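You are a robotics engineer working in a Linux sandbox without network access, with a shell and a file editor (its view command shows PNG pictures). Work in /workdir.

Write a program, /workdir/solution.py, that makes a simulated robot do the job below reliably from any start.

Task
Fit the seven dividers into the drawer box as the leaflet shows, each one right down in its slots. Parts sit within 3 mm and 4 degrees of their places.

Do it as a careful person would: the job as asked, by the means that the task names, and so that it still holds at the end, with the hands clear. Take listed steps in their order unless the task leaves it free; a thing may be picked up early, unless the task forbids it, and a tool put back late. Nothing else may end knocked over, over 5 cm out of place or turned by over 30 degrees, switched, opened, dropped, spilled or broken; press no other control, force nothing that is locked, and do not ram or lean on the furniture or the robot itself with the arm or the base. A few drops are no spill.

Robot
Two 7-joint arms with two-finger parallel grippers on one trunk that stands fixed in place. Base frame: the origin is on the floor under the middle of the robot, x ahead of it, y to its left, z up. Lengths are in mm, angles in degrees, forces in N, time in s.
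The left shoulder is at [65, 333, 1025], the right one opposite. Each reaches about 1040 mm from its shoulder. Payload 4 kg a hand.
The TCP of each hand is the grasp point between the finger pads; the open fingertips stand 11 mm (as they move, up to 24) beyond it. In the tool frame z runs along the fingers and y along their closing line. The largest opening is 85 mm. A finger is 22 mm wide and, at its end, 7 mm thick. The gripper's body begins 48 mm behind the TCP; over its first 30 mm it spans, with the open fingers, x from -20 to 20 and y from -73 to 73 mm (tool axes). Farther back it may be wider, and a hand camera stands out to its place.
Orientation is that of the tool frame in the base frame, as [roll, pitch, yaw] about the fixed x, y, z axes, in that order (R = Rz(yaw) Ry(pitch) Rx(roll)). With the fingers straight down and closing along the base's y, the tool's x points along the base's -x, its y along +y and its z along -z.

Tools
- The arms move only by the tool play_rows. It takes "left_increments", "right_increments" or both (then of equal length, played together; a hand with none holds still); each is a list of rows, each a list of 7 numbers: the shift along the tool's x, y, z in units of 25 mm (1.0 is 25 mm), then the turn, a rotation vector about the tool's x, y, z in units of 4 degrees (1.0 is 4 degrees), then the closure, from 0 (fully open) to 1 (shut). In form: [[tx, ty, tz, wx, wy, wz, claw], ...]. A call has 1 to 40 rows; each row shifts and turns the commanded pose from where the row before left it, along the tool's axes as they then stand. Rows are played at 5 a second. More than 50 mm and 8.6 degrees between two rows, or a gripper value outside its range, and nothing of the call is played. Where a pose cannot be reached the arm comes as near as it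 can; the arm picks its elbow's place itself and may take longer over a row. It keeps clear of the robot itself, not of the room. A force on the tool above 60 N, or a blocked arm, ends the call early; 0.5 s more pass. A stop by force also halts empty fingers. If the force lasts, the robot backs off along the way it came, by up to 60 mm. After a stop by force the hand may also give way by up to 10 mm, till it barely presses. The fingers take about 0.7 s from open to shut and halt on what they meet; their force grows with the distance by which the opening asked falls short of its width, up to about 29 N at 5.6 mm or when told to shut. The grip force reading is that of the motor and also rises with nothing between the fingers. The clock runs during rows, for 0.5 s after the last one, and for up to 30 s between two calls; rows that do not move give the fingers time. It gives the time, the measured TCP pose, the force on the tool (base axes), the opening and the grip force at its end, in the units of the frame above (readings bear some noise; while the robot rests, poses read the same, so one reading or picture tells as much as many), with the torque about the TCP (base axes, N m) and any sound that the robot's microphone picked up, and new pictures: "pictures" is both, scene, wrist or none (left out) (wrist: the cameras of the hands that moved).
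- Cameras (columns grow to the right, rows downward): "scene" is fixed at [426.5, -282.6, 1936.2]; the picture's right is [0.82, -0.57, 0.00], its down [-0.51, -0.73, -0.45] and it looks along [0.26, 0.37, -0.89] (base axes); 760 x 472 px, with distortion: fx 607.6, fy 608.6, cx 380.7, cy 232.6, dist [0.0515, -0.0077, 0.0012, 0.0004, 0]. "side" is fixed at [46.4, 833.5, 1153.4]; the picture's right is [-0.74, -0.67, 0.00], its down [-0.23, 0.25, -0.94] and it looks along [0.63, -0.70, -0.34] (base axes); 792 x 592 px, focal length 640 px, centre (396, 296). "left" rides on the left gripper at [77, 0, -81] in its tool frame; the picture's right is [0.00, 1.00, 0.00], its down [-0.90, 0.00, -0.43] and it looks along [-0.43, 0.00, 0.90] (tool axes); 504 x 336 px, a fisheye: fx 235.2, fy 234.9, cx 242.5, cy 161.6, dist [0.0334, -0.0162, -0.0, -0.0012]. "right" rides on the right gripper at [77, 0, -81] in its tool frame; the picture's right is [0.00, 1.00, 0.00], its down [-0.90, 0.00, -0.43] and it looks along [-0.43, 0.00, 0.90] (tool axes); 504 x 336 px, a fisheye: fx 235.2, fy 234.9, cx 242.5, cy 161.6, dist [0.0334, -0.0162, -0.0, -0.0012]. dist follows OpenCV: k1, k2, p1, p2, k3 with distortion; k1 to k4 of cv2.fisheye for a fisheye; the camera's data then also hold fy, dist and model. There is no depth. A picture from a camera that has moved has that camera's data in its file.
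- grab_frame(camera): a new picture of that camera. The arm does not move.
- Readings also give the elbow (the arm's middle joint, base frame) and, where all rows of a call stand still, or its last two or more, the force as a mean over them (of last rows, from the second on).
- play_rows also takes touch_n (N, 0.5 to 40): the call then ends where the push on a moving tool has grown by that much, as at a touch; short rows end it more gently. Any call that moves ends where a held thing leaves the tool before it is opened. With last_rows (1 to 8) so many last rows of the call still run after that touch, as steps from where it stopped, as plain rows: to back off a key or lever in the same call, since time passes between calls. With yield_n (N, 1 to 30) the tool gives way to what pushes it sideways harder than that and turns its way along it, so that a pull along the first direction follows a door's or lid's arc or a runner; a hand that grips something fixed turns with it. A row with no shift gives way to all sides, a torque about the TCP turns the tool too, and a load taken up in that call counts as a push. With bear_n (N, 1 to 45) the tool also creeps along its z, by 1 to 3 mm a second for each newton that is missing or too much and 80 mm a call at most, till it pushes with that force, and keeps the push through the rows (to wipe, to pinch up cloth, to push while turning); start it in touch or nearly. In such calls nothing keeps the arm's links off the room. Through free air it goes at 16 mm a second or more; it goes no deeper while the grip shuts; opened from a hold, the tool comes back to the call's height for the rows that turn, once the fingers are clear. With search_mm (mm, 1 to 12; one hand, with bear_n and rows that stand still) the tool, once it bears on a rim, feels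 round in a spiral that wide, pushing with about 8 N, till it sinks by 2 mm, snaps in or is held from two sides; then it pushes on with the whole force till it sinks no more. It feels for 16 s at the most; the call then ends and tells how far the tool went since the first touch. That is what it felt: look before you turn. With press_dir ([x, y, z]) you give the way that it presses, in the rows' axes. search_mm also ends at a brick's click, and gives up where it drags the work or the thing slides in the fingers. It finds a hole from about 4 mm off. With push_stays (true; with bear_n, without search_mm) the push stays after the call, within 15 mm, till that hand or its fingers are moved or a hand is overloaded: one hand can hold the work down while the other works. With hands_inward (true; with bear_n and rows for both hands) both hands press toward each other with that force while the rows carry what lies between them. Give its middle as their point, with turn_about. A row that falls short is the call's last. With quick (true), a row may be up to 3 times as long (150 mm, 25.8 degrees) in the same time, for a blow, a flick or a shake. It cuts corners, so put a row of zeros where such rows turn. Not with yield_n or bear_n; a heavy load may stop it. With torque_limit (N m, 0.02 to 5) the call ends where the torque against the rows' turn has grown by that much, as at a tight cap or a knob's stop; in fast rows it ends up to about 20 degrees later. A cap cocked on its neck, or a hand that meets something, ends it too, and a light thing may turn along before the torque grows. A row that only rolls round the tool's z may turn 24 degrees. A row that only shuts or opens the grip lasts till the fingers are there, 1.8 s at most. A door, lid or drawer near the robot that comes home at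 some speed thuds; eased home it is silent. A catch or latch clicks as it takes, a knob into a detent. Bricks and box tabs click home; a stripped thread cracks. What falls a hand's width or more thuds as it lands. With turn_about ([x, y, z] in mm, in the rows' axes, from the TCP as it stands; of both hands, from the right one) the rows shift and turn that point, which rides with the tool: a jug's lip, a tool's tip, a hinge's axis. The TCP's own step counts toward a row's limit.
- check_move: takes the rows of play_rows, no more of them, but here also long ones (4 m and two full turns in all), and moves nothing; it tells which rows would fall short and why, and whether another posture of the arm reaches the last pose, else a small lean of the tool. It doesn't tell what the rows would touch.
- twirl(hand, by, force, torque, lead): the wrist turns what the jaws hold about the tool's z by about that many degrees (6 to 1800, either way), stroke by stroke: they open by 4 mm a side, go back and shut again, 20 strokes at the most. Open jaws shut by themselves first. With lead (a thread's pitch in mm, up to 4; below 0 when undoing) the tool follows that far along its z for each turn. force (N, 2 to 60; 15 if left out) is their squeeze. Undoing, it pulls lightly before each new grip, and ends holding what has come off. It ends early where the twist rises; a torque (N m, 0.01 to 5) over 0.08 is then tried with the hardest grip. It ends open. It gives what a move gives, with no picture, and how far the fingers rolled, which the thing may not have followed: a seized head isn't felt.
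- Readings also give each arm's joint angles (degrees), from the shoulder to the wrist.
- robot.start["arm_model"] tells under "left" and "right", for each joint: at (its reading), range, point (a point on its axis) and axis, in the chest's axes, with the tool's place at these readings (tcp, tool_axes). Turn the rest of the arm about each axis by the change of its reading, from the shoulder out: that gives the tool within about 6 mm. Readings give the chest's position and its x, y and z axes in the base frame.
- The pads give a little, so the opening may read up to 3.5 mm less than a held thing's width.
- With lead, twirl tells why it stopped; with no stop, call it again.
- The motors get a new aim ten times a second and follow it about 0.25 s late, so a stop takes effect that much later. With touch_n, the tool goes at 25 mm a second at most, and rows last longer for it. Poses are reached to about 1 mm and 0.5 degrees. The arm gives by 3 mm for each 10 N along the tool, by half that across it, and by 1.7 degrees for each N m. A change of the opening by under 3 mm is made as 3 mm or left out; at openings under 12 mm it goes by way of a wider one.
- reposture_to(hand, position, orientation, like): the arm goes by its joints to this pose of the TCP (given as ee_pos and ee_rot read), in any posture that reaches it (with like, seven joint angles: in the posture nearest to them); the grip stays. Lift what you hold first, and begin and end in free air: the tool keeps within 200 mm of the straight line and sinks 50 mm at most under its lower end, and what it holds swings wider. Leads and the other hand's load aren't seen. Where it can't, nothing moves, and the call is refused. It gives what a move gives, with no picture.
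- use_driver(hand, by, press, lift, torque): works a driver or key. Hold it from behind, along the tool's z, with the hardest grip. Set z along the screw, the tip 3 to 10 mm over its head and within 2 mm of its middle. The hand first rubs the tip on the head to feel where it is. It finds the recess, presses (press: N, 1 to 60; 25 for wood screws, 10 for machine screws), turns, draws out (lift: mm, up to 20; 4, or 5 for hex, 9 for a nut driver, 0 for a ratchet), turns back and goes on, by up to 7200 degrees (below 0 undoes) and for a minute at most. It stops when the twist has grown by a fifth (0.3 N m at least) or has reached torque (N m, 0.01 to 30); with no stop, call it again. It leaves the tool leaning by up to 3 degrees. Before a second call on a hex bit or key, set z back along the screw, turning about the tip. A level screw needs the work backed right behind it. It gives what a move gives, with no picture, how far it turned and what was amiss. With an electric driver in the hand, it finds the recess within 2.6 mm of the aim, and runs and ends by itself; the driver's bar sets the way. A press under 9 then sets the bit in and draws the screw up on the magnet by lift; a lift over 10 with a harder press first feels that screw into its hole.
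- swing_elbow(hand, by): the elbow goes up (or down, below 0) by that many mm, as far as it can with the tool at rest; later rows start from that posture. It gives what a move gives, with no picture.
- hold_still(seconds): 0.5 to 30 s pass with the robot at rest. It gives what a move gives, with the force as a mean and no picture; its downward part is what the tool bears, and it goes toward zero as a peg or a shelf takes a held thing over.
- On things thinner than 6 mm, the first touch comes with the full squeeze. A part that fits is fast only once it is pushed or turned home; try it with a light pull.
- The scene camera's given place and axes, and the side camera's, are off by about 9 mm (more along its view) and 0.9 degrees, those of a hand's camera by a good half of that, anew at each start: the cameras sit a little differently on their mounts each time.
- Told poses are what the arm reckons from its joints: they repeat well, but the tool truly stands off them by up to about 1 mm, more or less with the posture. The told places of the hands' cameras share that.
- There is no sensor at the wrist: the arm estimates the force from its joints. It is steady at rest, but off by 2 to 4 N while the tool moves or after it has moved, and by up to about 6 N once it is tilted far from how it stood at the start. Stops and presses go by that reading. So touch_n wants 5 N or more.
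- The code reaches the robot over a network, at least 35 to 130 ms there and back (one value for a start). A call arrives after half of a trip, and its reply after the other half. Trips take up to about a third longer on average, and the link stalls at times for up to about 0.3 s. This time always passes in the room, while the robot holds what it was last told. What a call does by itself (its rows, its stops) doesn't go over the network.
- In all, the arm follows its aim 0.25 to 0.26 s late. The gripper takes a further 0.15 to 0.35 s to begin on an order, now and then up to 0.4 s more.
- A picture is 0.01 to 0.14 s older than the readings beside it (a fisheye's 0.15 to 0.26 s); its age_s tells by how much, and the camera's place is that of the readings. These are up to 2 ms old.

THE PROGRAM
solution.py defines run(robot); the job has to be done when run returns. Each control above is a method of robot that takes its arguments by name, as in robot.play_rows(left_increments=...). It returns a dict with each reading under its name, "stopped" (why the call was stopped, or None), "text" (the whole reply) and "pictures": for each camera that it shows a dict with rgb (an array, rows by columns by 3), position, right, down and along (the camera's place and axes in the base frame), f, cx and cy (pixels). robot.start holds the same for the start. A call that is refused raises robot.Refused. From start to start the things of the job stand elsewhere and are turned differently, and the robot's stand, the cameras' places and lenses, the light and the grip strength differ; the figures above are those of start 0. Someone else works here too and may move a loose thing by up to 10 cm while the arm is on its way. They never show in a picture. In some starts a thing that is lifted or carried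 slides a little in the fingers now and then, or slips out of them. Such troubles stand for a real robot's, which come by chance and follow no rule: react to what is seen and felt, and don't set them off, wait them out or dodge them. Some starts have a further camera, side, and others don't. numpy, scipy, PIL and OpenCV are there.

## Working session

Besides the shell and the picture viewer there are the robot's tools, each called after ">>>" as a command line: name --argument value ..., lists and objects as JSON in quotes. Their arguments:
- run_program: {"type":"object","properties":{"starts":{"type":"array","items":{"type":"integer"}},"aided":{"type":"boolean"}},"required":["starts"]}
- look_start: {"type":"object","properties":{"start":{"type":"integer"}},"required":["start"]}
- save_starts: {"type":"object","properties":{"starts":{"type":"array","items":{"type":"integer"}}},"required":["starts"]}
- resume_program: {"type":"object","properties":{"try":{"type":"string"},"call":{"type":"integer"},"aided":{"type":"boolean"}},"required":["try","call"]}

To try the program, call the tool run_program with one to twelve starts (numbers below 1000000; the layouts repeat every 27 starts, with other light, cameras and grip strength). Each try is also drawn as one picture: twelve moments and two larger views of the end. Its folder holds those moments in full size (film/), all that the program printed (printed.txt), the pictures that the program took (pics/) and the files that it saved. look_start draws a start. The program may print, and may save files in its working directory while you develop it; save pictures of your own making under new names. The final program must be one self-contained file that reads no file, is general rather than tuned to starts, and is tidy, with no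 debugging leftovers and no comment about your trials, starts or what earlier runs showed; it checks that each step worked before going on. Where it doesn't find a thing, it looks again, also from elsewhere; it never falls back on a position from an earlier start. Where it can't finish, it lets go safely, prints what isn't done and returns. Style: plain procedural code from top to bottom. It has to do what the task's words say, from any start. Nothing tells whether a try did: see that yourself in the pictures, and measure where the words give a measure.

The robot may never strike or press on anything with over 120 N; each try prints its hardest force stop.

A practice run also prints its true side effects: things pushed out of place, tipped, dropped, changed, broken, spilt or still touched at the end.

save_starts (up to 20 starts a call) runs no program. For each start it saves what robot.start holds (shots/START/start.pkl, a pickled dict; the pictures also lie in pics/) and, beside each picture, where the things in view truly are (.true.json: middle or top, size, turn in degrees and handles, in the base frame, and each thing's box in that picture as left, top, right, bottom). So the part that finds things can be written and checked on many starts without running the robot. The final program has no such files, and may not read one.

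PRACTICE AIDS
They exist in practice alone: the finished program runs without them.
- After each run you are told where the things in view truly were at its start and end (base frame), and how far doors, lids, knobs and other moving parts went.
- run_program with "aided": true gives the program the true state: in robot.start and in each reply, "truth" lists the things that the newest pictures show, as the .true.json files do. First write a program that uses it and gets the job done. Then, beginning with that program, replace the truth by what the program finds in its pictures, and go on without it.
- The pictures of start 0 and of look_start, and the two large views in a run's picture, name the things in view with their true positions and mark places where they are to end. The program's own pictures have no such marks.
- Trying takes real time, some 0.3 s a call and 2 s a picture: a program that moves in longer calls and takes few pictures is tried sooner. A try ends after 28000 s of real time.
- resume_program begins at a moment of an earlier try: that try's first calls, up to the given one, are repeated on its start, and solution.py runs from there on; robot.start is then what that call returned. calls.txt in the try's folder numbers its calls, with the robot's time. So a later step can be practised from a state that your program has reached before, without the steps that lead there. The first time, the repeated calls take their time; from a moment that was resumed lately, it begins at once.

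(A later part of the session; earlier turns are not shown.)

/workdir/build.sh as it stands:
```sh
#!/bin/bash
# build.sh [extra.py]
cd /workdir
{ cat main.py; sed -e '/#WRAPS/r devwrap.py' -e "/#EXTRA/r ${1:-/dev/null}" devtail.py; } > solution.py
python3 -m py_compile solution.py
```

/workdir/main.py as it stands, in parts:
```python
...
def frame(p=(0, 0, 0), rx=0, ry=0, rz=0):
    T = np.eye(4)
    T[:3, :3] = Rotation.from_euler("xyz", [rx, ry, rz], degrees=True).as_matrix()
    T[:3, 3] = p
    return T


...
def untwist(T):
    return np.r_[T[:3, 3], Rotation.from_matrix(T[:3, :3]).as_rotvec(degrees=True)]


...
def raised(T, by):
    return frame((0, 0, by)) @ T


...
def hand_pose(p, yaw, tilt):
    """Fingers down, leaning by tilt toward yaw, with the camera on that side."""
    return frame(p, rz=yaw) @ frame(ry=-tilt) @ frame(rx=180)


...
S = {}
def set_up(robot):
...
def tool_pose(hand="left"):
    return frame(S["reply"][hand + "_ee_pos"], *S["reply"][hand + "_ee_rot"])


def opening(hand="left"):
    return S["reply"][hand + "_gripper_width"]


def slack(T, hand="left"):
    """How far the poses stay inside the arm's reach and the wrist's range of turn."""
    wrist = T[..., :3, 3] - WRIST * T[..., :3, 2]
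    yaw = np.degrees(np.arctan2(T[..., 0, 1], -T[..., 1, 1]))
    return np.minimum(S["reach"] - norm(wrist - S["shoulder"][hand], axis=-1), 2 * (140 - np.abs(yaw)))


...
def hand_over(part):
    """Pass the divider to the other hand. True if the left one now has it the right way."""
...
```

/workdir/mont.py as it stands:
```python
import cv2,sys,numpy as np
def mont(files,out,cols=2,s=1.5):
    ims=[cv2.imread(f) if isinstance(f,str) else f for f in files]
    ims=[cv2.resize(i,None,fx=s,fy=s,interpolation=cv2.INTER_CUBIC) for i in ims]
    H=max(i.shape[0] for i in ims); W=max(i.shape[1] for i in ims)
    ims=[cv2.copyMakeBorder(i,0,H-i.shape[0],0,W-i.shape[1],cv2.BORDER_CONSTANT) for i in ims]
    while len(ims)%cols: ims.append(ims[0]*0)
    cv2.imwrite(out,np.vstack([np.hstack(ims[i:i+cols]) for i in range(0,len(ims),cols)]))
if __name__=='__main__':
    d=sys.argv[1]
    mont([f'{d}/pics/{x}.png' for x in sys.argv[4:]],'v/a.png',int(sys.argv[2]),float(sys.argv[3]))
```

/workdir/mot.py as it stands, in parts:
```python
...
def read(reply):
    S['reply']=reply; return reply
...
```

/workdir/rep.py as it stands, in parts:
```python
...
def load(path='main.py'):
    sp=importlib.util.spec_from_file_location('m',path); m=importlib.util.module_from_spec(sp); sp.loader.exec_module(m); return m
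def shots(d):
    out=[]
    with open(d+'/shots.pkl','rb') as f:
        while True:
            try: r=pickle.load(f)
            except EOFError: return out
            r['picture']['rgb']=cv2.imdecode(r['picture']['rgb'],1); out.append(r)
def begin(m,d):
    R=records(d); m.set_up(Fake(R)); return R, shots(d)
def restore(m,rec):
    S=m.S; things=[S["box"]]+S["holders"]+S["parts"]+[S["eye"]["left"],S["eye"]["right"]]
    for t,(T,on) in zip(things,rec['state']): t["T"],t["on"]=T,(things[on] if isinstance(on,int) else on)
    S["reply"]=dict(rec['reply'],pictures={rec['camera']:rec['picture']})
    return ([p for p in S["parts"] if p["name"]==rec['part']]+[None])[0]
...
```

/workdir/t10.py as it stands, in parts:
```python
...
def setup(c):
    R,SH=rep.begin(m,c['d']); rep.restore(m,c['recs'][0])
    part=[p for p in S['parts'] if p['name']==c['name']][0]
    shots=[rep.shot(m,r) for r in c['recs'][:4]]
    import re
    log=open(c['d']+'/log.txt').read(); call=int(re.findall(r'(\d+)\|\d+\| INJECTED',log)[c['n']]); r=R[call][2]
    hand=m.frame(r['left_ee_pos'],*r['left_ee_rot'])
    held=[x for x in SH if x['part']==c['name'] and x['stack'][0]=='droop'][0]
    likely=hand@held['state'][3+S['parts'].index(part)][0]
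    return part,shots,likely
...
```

>>> run_program --starts '[15,16,18,21,22,23,24,26,7,8,10,19]' --aided true

```text
start 15: the program ran to its end; ended at 430 s after 102 calls; force stops 0; side effects: div long b is still touched; picture: runs/017_start15/film.png
truly, at the start (base frame, mm): drawer box middle [738.0, 246.0, 760.0], turned -81.0 degrees; dark long divider middle [724.0, 531.0, 755.0], turned -5.0 degrees; light long divider middle [727.0, 573.0, 755.0], turned -5.0 degrees; cross divider middle [719.0, -25.0, 755.0], turned 9.0 degrees; cross divider middle [732.0, -108.0, 755.0], turned 9.0 degrees; bridge divider middle [731.0, 615.0, 755.0], turned -5.0 degrees; dark short divider middle [738.0, -149.0, 755.0], turned 9.0 degrees; light short divider middle [725.0, -66.0, 755.0], turned 9.0 degrees; wide divider holder middle [728.0, -87.0, 733.0], turned -81.0 degrees
truly, at the end (base frame, mm): drawer box middle [738.0, 246.0, 760.0], turned -81.0 degrees; dark long divider middle [724.0, 531.0, 755.0], turned -5.0 degrees; light long divider middle [582.0, 300.0, 1024.0], turned 0.0 degrees; cross divider middle [719.0, -25.0, 755.0], turned 9.0 degrees; cross divider middle [732.0, -108.0, 755.0], turned 9.0 degrees; bridge divider middle [731.0, 615.0, 755.0], turned -5.0 degrees; dark short divider middle [738.0, -149.0, 755.0], turned 9.0 degrees; light short divider middle [725.0, -66.0, 755.0], turned 9.0 degrees; narrow divider holder middle [727.0, 573.0, 733.0], turned -95.0 degrees
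solution.py:276: UserWarning: Gimbal lock detected. Setting third angle to zero since it is not possible to uniquely determine all angles.
  return move(goal, hand, **options)
solution.py:946: UserWarning: Gimbal lock detected. Setting third angle to zero since it is not possible to uniquely determine all angles.
  move(flat(holder["T"] @ slot, TABLE + 9 + HEIGHT / 2) @ inv(part["T"]), step=8, touch_n=8)
Not done: light long divider, dark long divider, first cross divider, second cross divider, bridge divider, light short divider, dark short divider

start 16: the program ran to its end; ended at 1106 s after 288 calls; force stops 0; side effects: none; picture: runs/017_start16/film.png
truly, at the start (base frame, mm): drawer box middle [735.0, 207.0, 760.0], turned -167.0 degrees; dark long divider middle [719.0, 502.0, 755.0], turned -11.0 degrees; light long divider middle [726.0, 543.0, 755.0], turned -11.0 degrees; cross divider middle [723.0, -29.0, 755.0], turned -8.0 degrees; cross divider middle [712.0, -112.0, 755.0], turned -8.0 degrees; bridge divider middle [734.0, 584.0, 755.0], turned -11.0 degrees; dark short divider middle [706.0, -154.0, 755.0], turned -8.0 degrees; light short divider middle [718.0, -71.0, 755.0], turned -8.0 degrees; narrow divider holder middle [726.0, 543.0, 733.0], turned -101.0 degrees; wide divider holder middle [715.0, -91.0, 733.0], turned -98.0 degrees
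truly, at the end (base frame, mm): drawer box middle [655.0, 229.0, 760.0], turned -115.0 degrees; dark long divider middle [624.0, 267.0, 749.0], turned -115.0 degrees; light long divider middle [692.0, 235.0, 749.0], turned -115.0 degrees; cross divider middle [696.0, 316.0, 749.0], turned -25.0 degrees; cross divider middle [646.0, 207.0, 749.0], turned -25.0 degrees; bridge divider middle [706.0, 356.0, 749.0], turned -25.0 degrees; dark short divider middle [706.0, -157.0, 755.0], turned -8.0 degrees; light short divider middle [733.0, 5.0, 741.0], turned 19.0 degrees; narrow divider holder middle [726.0, 543.0, 733.0], turned -101.0 degrees
Not done: light short divider, dark short divider

start 18: the program ran to its end; ended at 1052 s after 260 calls; force stops 0; side effects: none; picture: runs/017_start18/film.png
truly, at the start (base frame, mm): drawer box middle [716.0, 229.0, 760.0], turned -89.0 degrees; dark long divider middle [745.0, 494.0, 755.0], turned -4.0 degrees; light long divider middle [748.0, 536.0, 755.0], turned -4.0 degrees; cross divider middle [751.0, -15.0, 755.0], turned -18.0 degrees; cross divider middle [725.0, -95.0, 755.0], turned -18.0 degrees; bridge divider middle [751.0, 578.0, 755.0], turned -4.0 degrees; dark short divider middle [712.0, -135.0, 755.0], turned -18.0 degrees; light short divider middle [738.0, -55.0, 755.0], turned -18.0 degrees
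truly, at the end (base frame, mm): drawer box middle [717.0, 229.0, 760.0], turned -89.0 degrees; dark long divider middle [672.0, 250.0, 749.0], turned -89.0 degrees; light long divider middle [746.0, 251.0, 750.0], turned -89.0 degrees; cross divider middle [716.0, 325.0, 749.0], turned 1.0 degrees; cross divider middle [717.0, 205.0, 749.0], turned 1.0 degrees; bridge divider middle [708.0, 366.0, 749.0], turned 1.0 degrees; dark short divider middle [712.0, -135.0, 755.0], turned -18.0 degrees; light short divider middle [783.0, 152.0, 755.0], turned 52.0 degrees; narrow divider holder middle [748.0, 536.0, 733.0], turned -94.0 degrees
truly, parts that move: pizza box inner wall turns from 90 (shut) to 0 (open) degrees: 0 at the start, 0 to 0 on the way, 0 at the end
Not done: light short divider, dark short divider

start 21: the program ran to its end; ended at 802 s after 268 calls; force stops 0; side effects: none; picture: runs/017_start21/film.png
truly, at the start (base frame, mm): drawer box middle [768.0, 242.0, 760.0], turned -101.0 degrees; dark long divider middle [740.0, 525.0, 755.0], turned 12.0 degrees; light long divider middle [731.0, 566.0, 755.0], turned 12.0 degrees; cross divider middle [699.0, -35.0, 755.0], turned -21.0 degrees; cross divider middle [669.0, -113.0, 755.0], turned -21.0 degrees; bridge divider middle [722.0, 607.0, 755.0], turned 12.0 degrees; dark short divider middle [654.0, -153.0, 755.0], turned -21.0 degrees; light short divider middle [684.0, -74.0, 755.0], turned -21.0 degrees; wide divider holder middle [676.0, -94.0, 733.0], turned -111.0 degrees
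truly, at the end (base frame, mm): drawer box middle [727.0, 288.0, 760.0], turned -82.0 degrees; dark long divider middle [680.0, 302.0, 749.0], turned -82.0 degrees; light long divider middle [755.0, 312.0, 749.0], turned -82.0 degrees; cross divider middle [714.0, 383.0, 749.0], turned 8.0 degrees; cross divider middle [731.0, 264.0, 749.0], turned 8.0 degrees; bridge divider middle [702.0, 421.0, 749.0], turned 8.0 degrees; dark short divider middle [666.0, 199.0, 749.0], turned 8.0 degrees; light short divider middle [787.0, 332.0, 749.0], turned 8.0 degrees; narrow divider holder middle [731.0, 566.0, 733.0], turned -78.0 degrees
All seven dividers are down in their slots.

start 22: the program ran to its end; ended at 5031 s after 722 calls; force stops 0; side effects: div cross b is still touched; picture: runs/017_start22/film.png
truly, at the start (base frame, mm): drawer box middle [699.0, 262.0, 760.0], turned -87.0 degrees; dark long divider middle [720.0, 506.0, 755.0], turned -12.0 degrees; light long divider middle [729.0, 547.0, 755.0], turned -12.0 degrees; cross divider middle [706.0, -21.0, 755.0], turned -8.0 degrees; cross divider middle [694.0, -104.0, 755.0], turned -8.0 degrees; bridge divider middle [738.0, 588.0, 755.0], turned -12.0 degrees; dark short divider middle [688.0, -146.0, 755.0], turned -8.0 degrees; light short divider middle [700.0, -63.0, 755.0], turned -8.0 degrees; wide divider holder middle [697.0, -84.0, 733.0], turned -98.0 degrees
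truly, at the end (base frame, mm): drawer box middle [699.0, 261.0, 760.0], turned -87.0 degrees; dark long divider middle [653.0, 279.0, 749.0], turned -87.0 degrees; light long divider middle [728.0, 283.0, 749.0], turned -86.0 degrees; cross divider middle [693.0, 356.0, 749.0], turned 3.0 degrees; cross divider middle [511.0, -442.0, 959.0], turned 22.0 degrees; bridge divider middle [738.0, 588.0, 755.0], turned -12.0 degrees; dark short divider middle [669.0, -155.0, 756.0], turned -9.0 degrees; light short divider middle [668.0, -86.0, 749.0], turned -9.0 degrees; narrow divider holder middle [729.0, 547.0, 733.0], turned -102.0 degrees
Not done: second cross divider, bridge divider, light short divider, dark short divider

start 23: the program ran to its end; ended at 637 s after 226 calls; force stops 0; side effects: none; picture: runs/017_start23/film.png
truly, at the start (base frame, mm): drawer box middle [698.0, 226.0, 760.0], turned -98.0 degrees; dark long divider middle [718.0, 518.0, 755.0], turned 1.0 degrees; light long divider middle [718.0, 560.0, 755.0], turned 1.0 degrees; cross divider middle [743.0, -19.0, 755.0], turned -1.0 degrees; cross divider middle [742.0, -103.0, 755.0], turned -1.0 degrees; bridge divider middle [717.0, 602.0, 755.0], turned 1.0 degrees; dark short divider middle [741.0, -145.0, 755.0], turned -1.0 degrees; light short divider middle [742.0, -61.0, 755.0], turned -1.0 degrees; wide divider holder middle [742.0, -82.0, 733.0], turned -91.0 degrees; narrow divider holder middle [718.0, 560.0, 733.0], turned -89.0 degrees
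truly, at the end (base frame, mm): drawer box middle [698.0, 226.0, 760.0], turned -98.0 degrees; dark long divider middle [656.0, 253.0, 749.0], turned -98.0 degrees; light long divider middle [730.0, 243.0, 749.0], turned -98.0 degrees; cross divider middle [710.0, 321.0, 749.0], turned -8.0 degrees; cross divider middle [694.0, 202.0, 749.0], turned -8.0 degrees; bridge divider middle [709.0, 362.0, 749.0], turned -8.0 degrees; dark short divider middle [615.0, 157.0, 749.0], turned -8.0 degrees; light short divider middle [767.0, 253.0, 749.0], turned -8.0 degrees; narrow divider holder middle [717.0, 561.0, 733.0], turned -90.0 degrees
All seven dividers are down in their slots.

start 24: the program ran to its end; ended at 1229 s after 320 calls; force stops 0; side effects: none; picture: runs/017_start24/film.png
truly, at the start (base frame, mm): drawer box middle [742.0, 259.0, 760.0], turned -82.0 degrees; dark long divider middle [739.0, 518.0, 755.0], turned 5.0 degrees; light long divider middle [735.0, 560.0, 755.0], turned 5.0 degrees; cross divider middle [693.0, 0.0, 755.0], turned 1.0 degrees; cross divider middle [694.0, -84.0, 755.0], turned 1.0 degrees; bridge divider middle [731.0, 602.0, 755.0], turned 5.0 degrees; dark short divider middle [695.0, -126.0, 755.0], turned 1.0 degrees; light short divider middle [694.0, -42.0, 755.0], turned 1.0 degrees; wide divider holder middle [694.0, -63.0, 733.0], turned -89.0 degrees
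truly, at the end (base frame, mm): drawer box middle [742.0, 259.0, 760.0], turned -82.0 degrees; dark long divider middle [695.0, 273.0, 749.0], turned -82.0 degrees; light long divider middle [769.0, 283.0, 749.0], turned -82.0 degrees; cross divider middle [729.0, 353.0, 749.0], turned 8.0 degrees; cross divider middle [745.0, 234.0, 749.0], turned 8.0 degrees; bridge divider middle [716.0, 392.0, 749.0], turned 8.0 degrees; dark short divider middle [695.0, -126.0, 755.0], turned 1.0 degrees; light short divider middle [717.0, 57.0, 723.0], turned -6.0 degrees; narrow divider holder middle [735.0, 560.0, 733.0], turned -85.0 degrees
Not done: light short divider, dark short divider

start 26: the program ran to its end; ended at 5134 s after 721 calls; force stops 0; side effects: div cross b is still touched; picture: runs/017_start26/film.png
truly, at the start (base frame, mm): drawer box middle [764.0, 230.0, 760.0], turned -176.0 degrees; dark long divider middle [726.0, 516.0, 755.0], turned 0.0 degrees; light long divider middle [726.0, 558.0, 755.0], turned 0.0 degrees; cross divider middle [656.0, 2.0, 755.0], turned -2.0 degrees; cross divider middle [654.0, -82.0, 755.0], turned -2.0 degrees; bridge divider middle [726.0, 600.0, 755.0], turned 0.0 degrees; dark short divider middle [652.0, -124.0, 755.0], turned -2.0 degrees; light short divider middle [655.0, -40.0, 755.0], turned -2.0 degrees; wide divider holder middle [654.0, -61.0, 733.0], turned -92.0 degrees; narrow divider holder middle [726.0, 558.0, 733.0], turned -90.0 degrees
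truly, at the end (base frame, mm): drawer box middle [680.0, 239.0, 760.0], turned -102.0 degrees; dark long divider middle [640.0, 269.0, 749.0], turned -102.0 degrees; light long divider middle [714.0, 254.0, 749.0], turned -102.0 degrees; cross divider middle [700.0, 334.0, 749.0], turned -12.0 degrees; cross divider middle [419.0, -481.0, 893.0], turned -157.0 degrees; bridge divider middle [726.0, 600.0, 755.0], turned 0.0 degrees; dark short divider middle [652.0, -124.0, 755.0], turned -2.0 degrees; light short divider middle [655.0, -43.0, 756.0], turned -2.0 degrees
Not done: light long divider, dark long divider, first cross divider, second cross divider, bridge divider, light short divider, dark short divider

start 7: the program ran to its end; ended at 741 s after 249 calls; force stops 0; side effects: none; picture: runs/017_start7/film.png
truly, at the start (base frame, mm): drawer box middle [739.0, 239.0, 760.0], turned -85.0 degrees; dark long divider middle [714.0, 491.0, 755.0], turned -4.0 degrees; light long divider middle [717.0, 533.0, 755.0], turned -4.0 degrees; cross divider middle [716.0, -24.0, 755.0], turned 4.0 degrees; cross divider middle [722.0, -108.0, 755.0], turned 4.0 degrees; bridge divider middle [719.0, 575.0, 755.0], turned -4.0 degrees; dark short divider middle [725.0, -150.0, 755.0], turned 4.0 degrees; light short divider middle [719.0, -66.0, 755.0], turned 4.0 degrees; wide divider holder middle [720.0, -87.0, 733.0], turned -86.0 degrees
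truly, at the end (base frame, mm): drawer box middle [739.0, 239.0, 760.0], turned -85.0 degrees; dark long divider middle [692.0, 256.0, 749.0], turned -85.0 degrees; light long divider middle [767.0, 262.0, 749.0], turned -85.0 degrees; cross divider middle [731.0, 334.0, 749.0], turned 5.0 degrees; cross divider middle [741.0, 214.0, 749.0], turned 5.0 degrees; bridge divider middle [720.0, 373.0, 750.0], turned 5.0 degrees; dark short divider middle [674.0, 154.0, 749.0], turned 5.0 degrees; light short divider middle [801.0, 280.0, 749.0], turned 5.0 degrees; narrow divider holder middle [717.0, 531.0, 733.0], turned -94.0 degrees
All seven dividers are down in their slots.

start 8: the program ran to its end; ended at 959 s after 243 calls; force stops 0; side effects: none; picture: runs/017_start8/film.png
truly, at the start (base frame, mm): drawer box middle [751.0, 262.0, 760.0], turned -101.0 degrees; dark long divider middle [737.0, 515.0, 755.0], turned 8.0 degrees; light long divider middle [731.0, 557.0, 755.0], turned 8.0 degrees; cross divider middle [708.0, -7.0, 755.0], turned 1.0 degrees; cross divider middle [710.0, -91.0, 755.0], turned 1.0 degrees; bridge divider middle [725.0, 598.0, 755.0], turned 8.0 degrees; dark short divider middle [710.0, -133.0, 755.0], turned 1.0 degrees; light short divider middle [709.0, -49.0, 755.0], turned 1.0 degrees; wide divider holder middle [709.0, -70.0, 733.0], turned -89.0 degrees
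truly, at the end (base frame, mm): drawer box middle [716.0, 260.0, 760.0], turned -87.0 degrees; dark long divider middle [670.0, 278.0, 749.0], turned -87.0 degrees; light long divider middle [745.0, 282.0, 749.0], turned -87.0 degrees; cross divider middle [711.0, 355.0, 749.0], turned 3.0 degrees; cross divider middle [717.0, 235.0, 749.0], turned 3.0 degrees; bridge divider middle [724.0, 467.0, 729.0], turned 4.0 degrees; dark short divider middle [710.0, -133.0, 755.0], turned 1.0 degrees; light short divider middle [709.0, -49.0, 755.0], turned 1.0 degrees; narrow divider holder middle [731.0, 557.0, 733.0], turned -82.0 degrees
Not done: bridge divider, light short divider, dark short divider

start 10: the program ran to its end; ended at 423 s after 101 calls; force stops 0; side effects: div long b is still touched; picture: runs/017_start10/film.png
truly, at the start (base frame, mm): drawer box middle [685.0, 261.0, 760.0], turned -91.0 degrees; dark long divider middle [714.0, 514.0, 755.0], turned 1.0 degrees; light long divider middle [714.0, 556.0, 755.0], turned 1.0 degrees; cross divider middle [679.0, 0.0, 755.0], turned 18.0 degrees; cross divider middle [704.0, -80.0, 755.0], turned 18.0 degrees; bridge divider middle [713.0, 598.0, 755.0], turned 1.0 degrees; dark short divider middle [717.0, -120.0, 755.0], turned 18.0 degrees; light short divider middle [691.0, -40.0, 755.0], turned 18.0 degrees; narrow divider holder middle [714.0, 556.0, 733.0], turned -89.0 degrees; wide divider holder middle [698.0, -60.0, 733.0], turned -72.0 degrees
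truly, at the end (base frame, mm): drawer box middle [685.0, 261.0, 760.0], turned -91.0 degrees; dark long divider middle [714.0, 514.0, 755.0], turned 1.0 degrees; light long divider middle [596.0, 300.0, 1029.0], turned 0.0 degrees; cross divider middle [679.0, 0.0, 755.0], turned 18.0 degrees; cross divider middle [704.0, -80.0, 755.0], turned 18.0 degrees; bridge divider middle [713.0, 598.0, 755.0], turned 1.0 degrees; dark short divider middle [717.0, -120.0, 755.0], turned 18.0 degrees; light short divider middle [691.0, -40.0, 755.0], turned 18.0 degrees; narrow divider holder middle [714.0, 556.0, 733.0], turned -89.0 degrees
solution.py:276: UserWarning: Gimbal lock detected. Setting third angle to zero since it is not possible to uniquely determine all angles.
  return move(goal, hand, **options)
solution.py:946: UserWarning: Gimbal lock detected. Setting third angle to zero since it is not possible to uniquely determine all angles.
  move(flat(holder["T"] @ slot, TABLE + 9 + HEIGHT / 2) @ inv(part["T"]), step=8, touch_n=8)
Not done: light long divider, dark long divider, first cross divider, second cross divider, bridge divider, light short divider, dark short divider

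start 19: the program ran to its end; ended at 4621 s after 660 calls; force stops 0; side effects: div cross a is still touched; picture: runs/017_start19/film.png
truly, at the start (base frame, mm): drawer box middle [714.0, 195.0, 760.0], turned 179.0 degrees; dark long divider middle [712.0, 499.0, 755.0], turned -1.0 degrees; light long divider middle [713.0, 541.0, 755.0], turned -1.0 degrees; cross divider middle [704.0, -1.0, 755.0], turned 18.0 degrees; cross divider middle [731.0, -81.0, 755.0], turned 18.0 degrees; bridge divider middle [714.0, 583.0, 755.0], turned -1.0 degrees; dark short divider middle [744.0, -121.0, 755.0], turned 18.0 degrees; light short divider middle [718.0, -41.0, 755.0], turned 18.0 degrees; narrow divider holder middle [713.0, 541.0, 733.0], turned -91.0 degrees; wide divider holder middle [724.0, -61.0, 733.0], turned -72.0 degrees
truly, at the end (base frame, mm): drawer box middle [661.0, 253.0, 760.0], turned -102.0 degrees; dark long divider middle [622.0, 283.0, 749.0], turned -102.0 degrees; light long divider middle [695.0, 267.0, 749.0], turned -102.0 degrees; cross divider middle [492.0, -455.0, 915.0], turned 20.0 degrees; cross divider middle [731.0, -81.0, 755.0], turned 18.0 degrees; bridge divider middle [718.0, 625.0, 755.0], turned -5.0 degrees; dark short divider middle [744.0, -121.0, 755.0], turned 18.0 degrees; light short divider middle [718.0, -41.0, 755.0], turned 18.0 degrees; narrow divider holder middle [714.0, 584.0, 733.0], turned -95.0 degrees
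Not done: first cross divider, second cross divider, bridge divider, light short divider, dark short divider
```

```bash
cd /workdir; P='INJECTED|hunt|locate|pick_up|hand_over|retrieve|take.*False|reposture.*False|STOP|SOUND|put_back|insert.*False'; for s in 15 10; do grep -E "$P|take|reposture" runs/017_start$s/log.txt | cut -c1-200 | sed -n 3,26p; echo; done; for s in 22 26 19; do grep -E "$P|take.*right|reposture" runs/017_start$s/log.txt | cut -c1-200 | grep -A16 INJECTED | tail -40 | head -30; echo; done
```

```text
25|109| take light long divider True left 5.9 [ 5.7  0.2 21.9] [-2.2, 1.0, 2.1]
28|112| INJECTED drop [787.4, 365.3, 874.8]
29|112| STOP row 0: injected ([787.2, 364.8, 875.5], [-1.0, 0.8, 0.8])
29|117| insert light long divider False
33|132| hunt light long divider True 0.90 [754.1 393.9 780.1] [ 90.9   0.4 -42.3]
33|132| locate light long divider True
37|172| take light long divider True left 46.8 [19.2 14.1  0.3] [-1.4, 0.0, 1.1]
41|180| pick_up light long divider False on left width 46.8/85.1 J [ 24.  20.  29.  89. -12.  54.   7.] [-70.   7. -34. 115. -23.  47.  71.]
43|198| reposture  True right [-41.  28. -41.  87. -36.  54.  49.]
43|198| reposture  False left [ 24.  20.  29.  89. -12.  54.   7.]
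43|198| hand_over light long divider False on left width 46.8/30.5 J [ 24.  20.  29.  89. -12.  54.   7.] [-41.  28. -41.  87. -36.  54.  49.]
45|214| reposture  True right [-41.  28. -41.  87. -36.  54.  49.]
45|214| reposture  False left [ 24.  20.  29.  89. -12.  54.   7.]
45|214| hand_over light long divider False on left width 46.8/30.5 J [ 24.  20.  29.  89. -12.  54.   7.] [-41.  28. -41.  87. -36.  54.  49.]
47|228| reposture  True right [-41.  28. -41.  87. -36.  54.  49.]
47|228| reposture  False left [ 24.  20.  29.  89. -12.  54.   7.]
47|228| hand_over light long divider False on left width 46.8/30.5 J [ 24.  20.  29.  89. -12.  54.   7.] [-41.  28. -41.  87. -36.  54.  49.]
49|242| reposture  True right [-40.  28. -40.  87. -38.  54.  50.]
49|242| reposture  False left [ 24.  20.  29.  89. -12.  54.   7.]
49|242| hand_over light long divider False on left width 46.8/30.5 J [ 24.  20.  29.  89. -12.  54.   7.] [-40.  28. -40.  87. -38.  54.  50.]
50|246| reposture  True right [ 5. 19.  2. 88.  1. 53. -4.]
51|248| reposture  True left [ 6. 18.  3. 89.  0. 52. -3.]
53|254| reposture  True right [-70.   7. -34. 115. -23.  47.  71.]
53|254| retrieve light long divider False

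25|110| take light long divider True left 5.9 [ 8.9 -0.2 21.5] [-0.8, 1.9, 0.6]
28|113| INJECTED drop [731.7, 344.7, 875.9]
29|113| STOP row 0: injected ([731.6, 344.9, 875.4], [1.2, 0.6, -0.7])
29|118| insert light long divider False
33|134| hunt light long divider True 0.88 [724.3 379.8 779.1] [ 90.6   0.4 -41.2]
33|134| locate light long divider True
37|175| take light long divider True left 46.9 [ 8.3 12.2  0.5] [-0.2, 0.0, -1.7]
41|183| pick_up light long divider False on left width 46.9/85.0 J [ 30.  21.  37.  89. -17.  55.  11.] [-70.   7. -34. 115. -23.  47.  71.]
43|200| reposture  True right [-40.  29. -37.  88. -41.  56.  41.]
43|200| reposture  False left [ 30.  21.  37.  89. -17.  55.  11.]
43|200| hand_over light long divider False on left width 46.9/30.1 J [ 30.  21.  37.  89. -17.  55.  11.] [-40.  29. -37.  88. -41.  56.  41.]
45|216| reposture  True right [-40.  29. -37.  88. -41.  56.  41.]
45|216| reposture  False left [ 30.  21.  37.  89. -17.  55.  11.]
45|216| hand_over light long divider False on left width 46.9/30.1 J [ 30.  21.  37.  89. -17.  55.  11.] [-40.  29. -37.  88. -41.  56.  41.]
47|230| reposture  True right [-40.  29. -37.  88. -41.  56.  41.]
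47|230| reposture  False left [ 30.  21.  37.  89. -17.  55.  11.]
47|230| hand_over light long divider False on left width 46.9/30.1 J [ 30.  21.  37.  89. -17.  55.  11.] [-40.  29. -37.  88. -41.  56.  41.]
49|245| reposture  True right [-40.  29. -37.  88. -41.  56.  41.]
49|245| reposture  False left [ 30.  21.  37.  89. -17.  55.  11.]
49|245| hand_over light long divider False on left width 46.9/30.1 J [ 30.  21.  37.  89. -17.  55.  11.] [-40.  29. -37.  88. -41.  56.  41.]
50|248| reposture  True right [ 4. 19.  0. 88.  1. 53. -4.]
51|250| reposture  True left [ 5. 19.  2. 88.  0. 53. -3.]
53|256| reposture  True right [-69.   7. -32. 115. -23.  47.  71.]
53|256| retrieve light long divider False

123|329| INJECTED drop [678.1, -125.2, 805.1]
124|329| STOP row 0: injected ([677.5, -123.8, 799.4], [0.5, -0.6, -0.7])
127|337| STOP row 4 (left hand): the force on the tool changed by as much as was asked ([677.7, -121.0, 798.9], [0.4, 0.4, 1.6])
133|359| hunt second cross divider True 0.72 [ 673.1 -127.9  752.3] [82.  -0.4 -8.7]
133|359| locate second cross divider True
138|395| take second cross divider True right 46.7 [-108.3   14.7   -0.4] [1.0, -0.8, -0.3]
142|404| pick_up second cross divider False on right width 85.1/46.7 J [ 28.  21.  34.  89. -16.  54.  10.] [ 3. 19. -2. 88.  2. 53. -5.]
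144|417| reposture  True left [ 19.  25.  47. 107. -75.  76. -93.]
144|417| reposture  False right [ 2. 19. -2. 88.  2. 53. -5.]
144|417| hand_over second cross divider False on right width 30.4/46.7 J [ 19.  25.  47. 107. -75.  76. -93.] [ 2. 19. -2. 88.  2. 53. -5.]
146|423| reposture  True left [ 17.  24.  45. 106. -75.  74. -93.]
146|423| reposture  False right [ 2. 19. -2. 88.  2. 53. -5.]
146|423| hand_over second cross divider False on right width 30.4/46.7 J [ 17.  24.  45. 106. -75.  74. -93.] [ 2. 19. -2. 88.  2. 53. -5.]
148|430| reposture  True left [ 16.  24.  43. 106. -74.  74. -93.]
148|430| reposture  False right [ 2. 19. -2. 88.  2. 53. -5.]
148|430| hand_over second cross divider False on right width 30.4/46.7 J [ 16.  24.  43. 106. -74.  74. -93.] [ 2. 19. -2. 88.  2. 53. -5.]
150|437| reposture  True left [ 16.  24.  43. 106. -74.  74. -93.]

123|342| INJECTED drop [653.1, 68.6, 876.2]
124|342| STOP row 0: injected ([653.1, 68.6, 876.1], [1.3, -0.1, 0.7])
124|348| insert second cross divider False
128|365| hunt second cross divider True 0.84 [661.6 -29.6 767.5] [47.1 -0.1 -1.6]
132|404| hunt second cross divider True 0.76 [661.1 -30.2 769. ] [46.9  0.1 -1.5]
132|404| locate second cross divider True
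137|446| take second cross divider True right 47.6 [-105.8   14.7   -0.4] [-2.9, -0.8, 2.0]
141|457| pick_up second cross divider False on right width 85.3/47.6 J [ 36.  22.  46.  90. -21.  56.  14.] [-12.  21. -22.  88.  13.  54. -14.]
143|469| reposture  True left [ 23.  27.  55. 106. -77.  80. -92.]
143|469| reposture  False right [-12.  21. -22.  88.  13.  54. -14.]
143|469| hand_over second cross divider False on right width 29.9/47.6 J [ 23.  27.  55. 106. -77.  80. -92.] [-12.  21. -22.  88.  13.  54. -14.]
145|476| reposture  True left [ 22.  27.  54. 106. -77.  80. -92.]
145|476| reposture  False right [-12.  21. -22.  88.  13.  54. -14.]
145|476| hand_over second cross divider False on right width 29.9/47.6 J [ 22.  27.  54. 106. -77.  80. -92.] [-12.  21. -22.  88.  13.  54. -14.]
147|483| reposture  True left [ 20.  26.  50. 106. -76.  78. -93.]
147|483| reposture  False right [-12.  21. -22.  88.  13.  54. -14.]
147|483| hand_over second cross divider False on right width 29.9/47.6 J [ 20.  26.  50. 106. -76.  78. -93.] [-12.  21. -22.  88.  13.  54. -14.]

71|222| INJECTED drop [707.3, 484.3, 805.1]
72|222| STOP row 0: injected ([706.0, 480.9, 793.5], [1.3, 1.3, -2.8])
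76|233| take dark long divider False left 0.0 [-4.1 -0.3 21.3] [0.8, -1.4, 0.1]
82|255| hunt dark long divider True 0.96 [711.5 541.6 753.5] [ 0.2 -0.3 -4.9]
86|294| hunt dark long divider True 0.97 [711.2 541.4 753.9] [ 0.  -0.1 -4.8]
86|294| locate dark long divider True
94|332| pick_up dark long divider True on left width 6.0/85.2 J [ 2. 19. -2. 88.  3. 53. -5.] [-72.   8. -36. 115. -22.  47.  70.]
95|333| reposture  True left [ 4. 19.  0. 88.  1. 53. -4.]
95|333| retrieve dark long divider True
112|378| reposture  True right [-73.   8. -37. 115. -22.  47.  71.]
119|396| INJECTED drop [689.6, 78.7, 875.7]
120|396| STOP row 0: injected ([689.4, 78.8, 874.8], [-0.3, 0.0, -2.5])
120|400| insert first cross divider False
124|418| hunt first cross divider True 0.96 [700.   36.6 741.8] [ 0.1 -0.   6.2]
128|453| hunt first cross divider True 0.91 [699.5  37.1 742.9] [-0.4 -0.2  6.3]
128|453| locate first cross divider True
133|489| take first cross divider True right 6.0 [-110.8   -1.5   11.4] [-1.8, 0.4, -0.1]
137|500| pick_up first cross divider False on right width 85.2/6.0 J [ 34.  22.  43.  90. -19.  55.  13.] [ -38.   36.  -72.   87. -133.  -66.  140.]
139|509| reposture  True left [  3.  26.  17.  77. -42.  71. -40.]
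139|509| reposture  False right [ -38.   36.  -72.   87. -133.  -66.  140.]
139|509| hand_over first cross divider False on right width 30.0/6.0 J [  3.  26.  17.  77. -42.  71. -40.] [ -38.   36.  -72.   87. -133.  -66.  140.]
141|515| reposture  True left [  3.  26.  17.  77. -42.  71. -40.]
141|515| reposture  False right [ -38.   36.  -72.   87. -133.  -66.  140.]
141|515| hand_over first cross divider False on right width 30.0/6.0 J [  3.  26.  17.  77. -42.  71. -40.] [ -38.   36.  -72.   87. -133.  -66.  140.]
143|520| reposture  True left [  2.  25.  15.  76. -41.  71. -41.]
143|520| reposture  False right [ -38.   36.  -72.   87. -133.  -66.  140.]
143|520| hand_over first cross divider False on right width 30.0/6.0 J [  2.  25.  15.  76. -41.  71. -41.] [ -38.   36.  -72.   87. -133.  -66.  140.]
```

```bash
cd /workdir && cat > x_t.py <<'E'
def run(robot):
    set_up(robot)
    print(S["reply"]["left_ee_pos"], opening())
    h = np.radians(45)
    for name, goal in (("same+10", raised(tool_pose(), 10)), ("roll20", frame((600, 220, 1060)) @ frame(rx=-20) @ hand_pose((0, 0, 0), 0, 30)), ("roll45", frame((600, 220, 1060)) @ frame(rx=-45) @ hand_pose((0, 0, 0), 0, 0)),
                       ("roll90", frame((600, 240, 1040)) @ frame(rx=-90) @ hand_pose((0, 0, 0), 0, 0))):
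        angles = Rotation.from_matrix(goal[:3, :3]).as_euler("xyz", degrees=True)
        try:
            S["reply"] = robot.reposture_to(hand="left", position=goal[:3, 3].tolist(), orientation=angles.tolist(), like=[0, 30, 0, 90, 0, 40, 0])
            print(name, "ok", S["reply"]["t"], S["reply"]["left_joint angles"], opening())
        except robot.Refused as e:
            print(name, "REFUSED", e)
    d = untwist(inv(tool_pose()) @ frame((600, 240, 1040)) @ frame(rx=-90) @ hand_pose((0, 0, 0), 0, 0))
    r = robot.check_move(left_increments=[[*(d[:3] / 25), *(d[3:] / 4), 1.0]])
    print({k: v for k, v in r.items() if k != "pictures"})
    r = robot.check_move(left_increments=[[0, 0, 0, 0, 0, 60, 1.0]])
    print({k: v for k, v in r.items() if k != "pictures"})
E
./build.sh x_t.py
```

```text
(no output)
```

>>> resume_program --try "runs/017_start15" --call 41

```text
start 15: the program ran to its end; ended at 189 s after 6 calls; force stops 0; side effects: div long b is still touched; picture: runs/018_start15/film.png
truly, at the start (base frame, mm): drawer box middle [738.0, 246.0, 760.0], turned -81.0 degrees; dark long divider middle [724.0, 531.0, 755.0], turned -5.0 degrees; light long divider middle [727.0, 573.0, 755.0], turned -5.0 degrees; cross divider middle [719.0, -25.0, 755.0], turned 9.0 degrees; cross divider middle [732.0, -108.0, 755.0], turned 9.0 degrees; bridge divider middle [731.0, 615.0, 755.0], turned -5.0 degrees; dark short divider middle [738.0, -149.0, 755.0], turned 9.0 degrees; light short divider middle [725.0, -66.0, 755.0], turned 9.0 degrees; wide divider holder middle [728.0, -87.0, 733.0], turned -81.0 degrees
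truly, at the end (base frame, mm): drawer box middle [738.0, 246.0, 760.0], turned -81.0 degrees; dark long divider middle [724.0, 531.0, 755.0], turned -5.0 degrees; light long divider middle [578.0, 230.0, 1040.0], turned -15.0 degrees; cross divider middle [719.0, -25.0, 755.0], turned 9.0 degrees; cross divider middle [732.0, -108.0, 755.0], turned 9.0 degrees; bridge divider middle [731.0, 615.0, 755.0], turned -5.0 degrees; dark short divider middle [738.0, -149.0, 755.0], turned 9.0 degrees; light short divider middle [725.0, -66.0, 755.0], turned 9.0 degrees
[599.9, 300.1, 1039.9] 46.8
same+10 ok 182.1 [4.8, 18.4, 1.7, 86.8, 0.6, 55.0, -3.6] 46.8
roll20 ok 184.0 [-6.8, 13.8, -11.8, 99.5, -21.3, 36.4, 4.6] 46.8
roll45 ok 186.9 [-29.9, 41.2, -37.2, 68.6, -21.9, 77.5, 5.2] 46.8
roll90 ok 189.1 [-41.9, 64.8, -41.2, 74.7, -48.6, 84.0, 33.4] 46.8
{'stopped': None, 'text': 'every row is in reach', 'every row is in reach': ''}
{'stopped': None, 'text': 'left hand would fall short: row 1 (row 1: joint 3, 7 at its end (1 is at the shoulder); short by 2.0 mm and 18.0 degrees; another posture of the arm reaches the last pose)', 'left hand would fall short': 'row 1 (row 1: joint 3, 7 at its end (1 is at the shoulder); short by 2.0 mm and 18.0 degrees; another posture of the arm reaches the last pose)'}
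```

```bash
cd /workdir && python3 - <<'E'
import rep, numpy as np
np.set_printoptions(precision=2, suppress=True)
m=rep.load(); S=m.S
R,SH=rep.begin(m,'runs/017_start15')
print([(i,R[i][0],R[i][1] if R[i][0]!='play_rows' else '') for i in range(41,45)])
rec=[r for r in SH if r['call']>50][0]; rep.restore(m,rec); part=S['parts'][0]; print(part['T'],part['on'])
S['reply']=R[41][2]
m.grip=lambda *a:None
def rp(goal,hand): print(hand,goal, m.slack(goal,hand)); return hand=='right'
m.reposture=rp
m.hand_over(part)
print(repr(part['T'].round(4).tolist()), repr(S['box']['T'].round(4).tolist()))
E
```

```text
[(41, 'play_rows', ''), (42, 'play_rows', ''), (43, 'reposture_to', {'hand': 'right', 'position': [621.590964988331, -231.8263533065524, 1110.8914413237912], 'orientation': [-143.1503877300146, -39.341036316935046, 10.609070990173604], 'like': [0, 30, 0, 90, 0, 40, 0]}), (44, 'play_rows', '')]
[[  0.97   0.25  -0.   -22.19]
 [  0.    -0.     1.     0.  ]
 [  0.25  -0.97  -0.     8.71]
 [  0.     0.     0.     1.  ]] left
right [[   0.76    0.52    0.39  621.59]
 [   0.14   -0.72    0.68 -231.83]
 [   0.63   -0.46   -0.62 1110.89]
 [   0.      0.      0.      1.  ]] 201.65496173318058
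left [[  -0.75    0.57    0.34  587.28]
 [   0.22    0.7    -0.68  231.83]
 [  -0.63   -0.43   -0.65 1057.61]
 [   0.      0.      0.      1.  ]] -1.2342272456611454
[[0.967, 0.2549, -0.0, -22.1879], [0.0, -0.0, 1.0, 0.0], [0.2549, -0.967, -0.0, 8.71], [0.0, 0.0, 0.0, 1.0]] [[0.151, 0.9885, 0.0013, 734.6974], [-0.9885, 0.151, -0.0013, 266.6439], [-0.0015, -0.0011, 1.0, 720.5454], [0.0, 0.0, 0.0, 1.0]]
```

```bash
cd /workdir && P='INJECTED|hunt|pick_up|hand_over|take.*False|STOP.*force|SOUND|put_back'; for s in 16 18 24 8; do echo == $s; n=$(grep -n INJECTED runs/017_start$s/log.txt | tail -1 | cut -d: -f1); tail -n +$n runs/017_start$s/log.txt | grep -E "$P" | cut -c1-120 | head -7; done; for s in 21 23 7; do echo == $s; grep -E "$P" runs/017_start$s/log.txt | cut -c1-110; done
cat > t15.py <<'E'
import rep, cv2, sys, re
from mont import mont
ims=[]
for a in sys.argv[1:]:
    d='runs/'+a.split(':')[0]; SH=rep.shots(d)
    call=int(a.split(':')[1]) if ':' in a else int(re.findall(r'(\d+)\|\d+\| INJECTED',open(d+'/log.txt').read())[-1])
    L=[r for r in SH if r['call']>call and 'locate' in r['stack']]
    for r in (L[0],L[2],L[3]):
        im=r['picture']['rgb'][...,::-1].copy()[:270]; cv2.putText(im,a,(10,20),0,.6,(0,0,255),2); ims.append(im)
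mont(ims,'v/a.png',3,1.15)
E
python3 t15.py 017_start16 017_start18 017_start24 017_start8
```

```text
== 16
228|708| INJECTED drop [719.5, 48.5, 876.3]
233|730| hunt light short divider True 0.78 [732.1   8.1 741.9] [63.8  6.5 10.9]
237|767| hunt light short divider True 0.75 [731.7   8.6 741.2] [-116.5    6.    10.4]
237|767| pick_up light short divider False on None width 85.2/84.8 J [  61.   70.   54.   35.  -16.   98. -106.] [-69.  
242|806| hunt light short divider True 0.72 [732.4   8.4 739.2] [-117.1    5.8   10.2]
242|806| pick_up light short divider False on None width 85.2/84.8 J [  63.   74.   71.   35.  -31.  101. -100.] [-69.  
247|843| hunt light short divider True 0.73 [732.8   8.5 741.6] [-116.4    9.3   10.2]
== 18
206|644| INJECTED drop [775.0, 211.0, 874.7]
211|666| hunt light short divider True 0.95 [783.3 153.7 757.3] [111.8  22.9  51.8]
215|707| hunt light short divider True 0.95 [783.6 153.3 756.4] [111.5  22.8  51.8]
215|707| pick_up light short divider False on None width 85.3/85.3 J [ 51.  68.  51.  38. -12.  90. -98.] [-69.   7. -32
220|752| hunt light short divider True 0.95 [783.6 153.4 756.2] [111.5  23.   51.7]
220|752| pick_up light short divider False on None width 85.3/85.3 J [ 53.  72.  67.  39. -26.  92. -92.] [-69.   7. -32
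225|792| hunt light short divider True 0.94 [783.6 153.3 756.3] [111.3  23.1  51.7]
== 24
282|966| INJECTED drop [735.7, 115.9, 876.0]
287|989| hunt light short divider True 0.95 [717.1  56.6 724.9] [-90.2   2.3  -6.2]
291|1023| hunt light short divider True 0.92 [716.5  56.8 725.4] [-88.8   1.9  -5.8]
291|1023| pick_up light short divider False on None width 85.3/85.0 J [  59.   69.   54.   38.  -15.   96. -104.] [-70. 
296|1060| hunt light short divider True 0.92 [716.7  56.6 725.2] [-89.4   1.9  -5.9]
296|1060| pick_up light short divider False on None width 85.3/85.0 J [ 62.  74.  74.  39. -33.  98. -97.] [-70.   7. -3
301|1095| hunt light short divider True 0.92 [716.9  56.6 725.1] [-87.9   1.5  -5.9]
== 8
195|610| INJECTED drop [698.1, 384.3, 876.6]
200|633| hunt bridge divider True 0.89 [723.9 468.3 730.6] [-79.4  -0.3   2.3]
204|669| hunt bridge divider True 0.84 [723.5 467.8 730.4] [-75.3   0.7   4.1]
204|669| pick_up bridge divider False on None width 85.1/85.1 J [ 35.  56.  47.  68.  -4.  60. -80.] [-70.   7. -33. 115
209|708| hunt bridge divider True 0.88 [723.3 467.4 730.4] [-74.5   0.2   3.9]
209|708| pick_up bridge divider False on None width 85.1/85.1 J [ 41.  64.  67.  68. -25.  63. -66.] [-70.   7. -33. 115
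214|746| hunt bridge divider True 0.88 [723.8 467.6 730.5] [-74.8   1.2   3.6]
== 21
41|147| INJECTED drop [780.1, 411.7, 874.9]
46|168| hunt light long divider True 0.95 [769.4 462.9 800.6] [  0.1   1.  -18.6]
50|209| hunt light long divider True 0.86 [769.3 462.6 800.3] [ -0.4   0.9 -18.7]
58|251| pick_up light long divider True on left width 6.0/85.2 J [10. 19.  8. 89. -2. 53. -1.] [-70.   7. -34.
183|551| INJECTED drop [760.0, 225.2, 875.7]
188|576| hunt light short divider True 0.84 [742.  193.9 759. ] [-95.1 -37.    7.6]
195|611| pick_up light short divider False on left width 47.2/85.2 J [ 27.  20.  32.  89. -14.  55.   8.] [-70
206|646| hand_over light short divider False on right width 64.0/6.0 J [-47.  44. -39.  87. -46.  64. -24.] [-
217|679| hand_over light short divider True on left width 6.0/22.1 J [-29.  18. -25.  98. -43.  45. -47.] [-18
== 23
61|189| INJECTED drop [687.6, 305.0, 875.1]
66|210| hunt dark long divider True 0.96 [719.3 355.4 799.2] [  0.6  -0.1 -49.1]
70|252| hunt dark long divider True 0.95 [719.3 355.2 798.6] [  0.1  -0.  -49. ]
78|295| pick_up dark long divider True on left width 5.9/85.1 J [ 30.  21.  37.  89. -17.  55.  11.] [-69.   7
== 7
61|195| STOP row 8 (left hand): the force on the tool changed by as much as was asked ([691.1, 261.4, 798.2], 
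136|369| INJECTED drop [712.3, 370.9, 874.1]
141|393| hunt bridge divider True 0.96 [718.3 378.9 772.3] [-0.2 -0.1  5. ]
149|426| pick_up bridge divider True on left width 6.1/85.3 J [ 22.  19.  26.  89. -11.  54.   6.] [-70.   7. 
174|484| INJECTED drop [786.8, 207.7, 874.9]
179|507| hunt light short divider True 0.93 [731.1 120.3 777.3] [ -9.7 -89.7   6.1]
183|544| hunt light short divider True 0.95 [730.2 120.3 777.3] [-13.4 -89.2   9.8]
191|590| pick_up light short divider False on right width 85.3/6.1 J [ 26.  20.  32.  90. -14.  54.   8.] [ 9.
202|625| hand_over light short divider True on left width 6.1/22.0 J [-63.  47. -92. 105.  37.  32.  52.] [ -4
```

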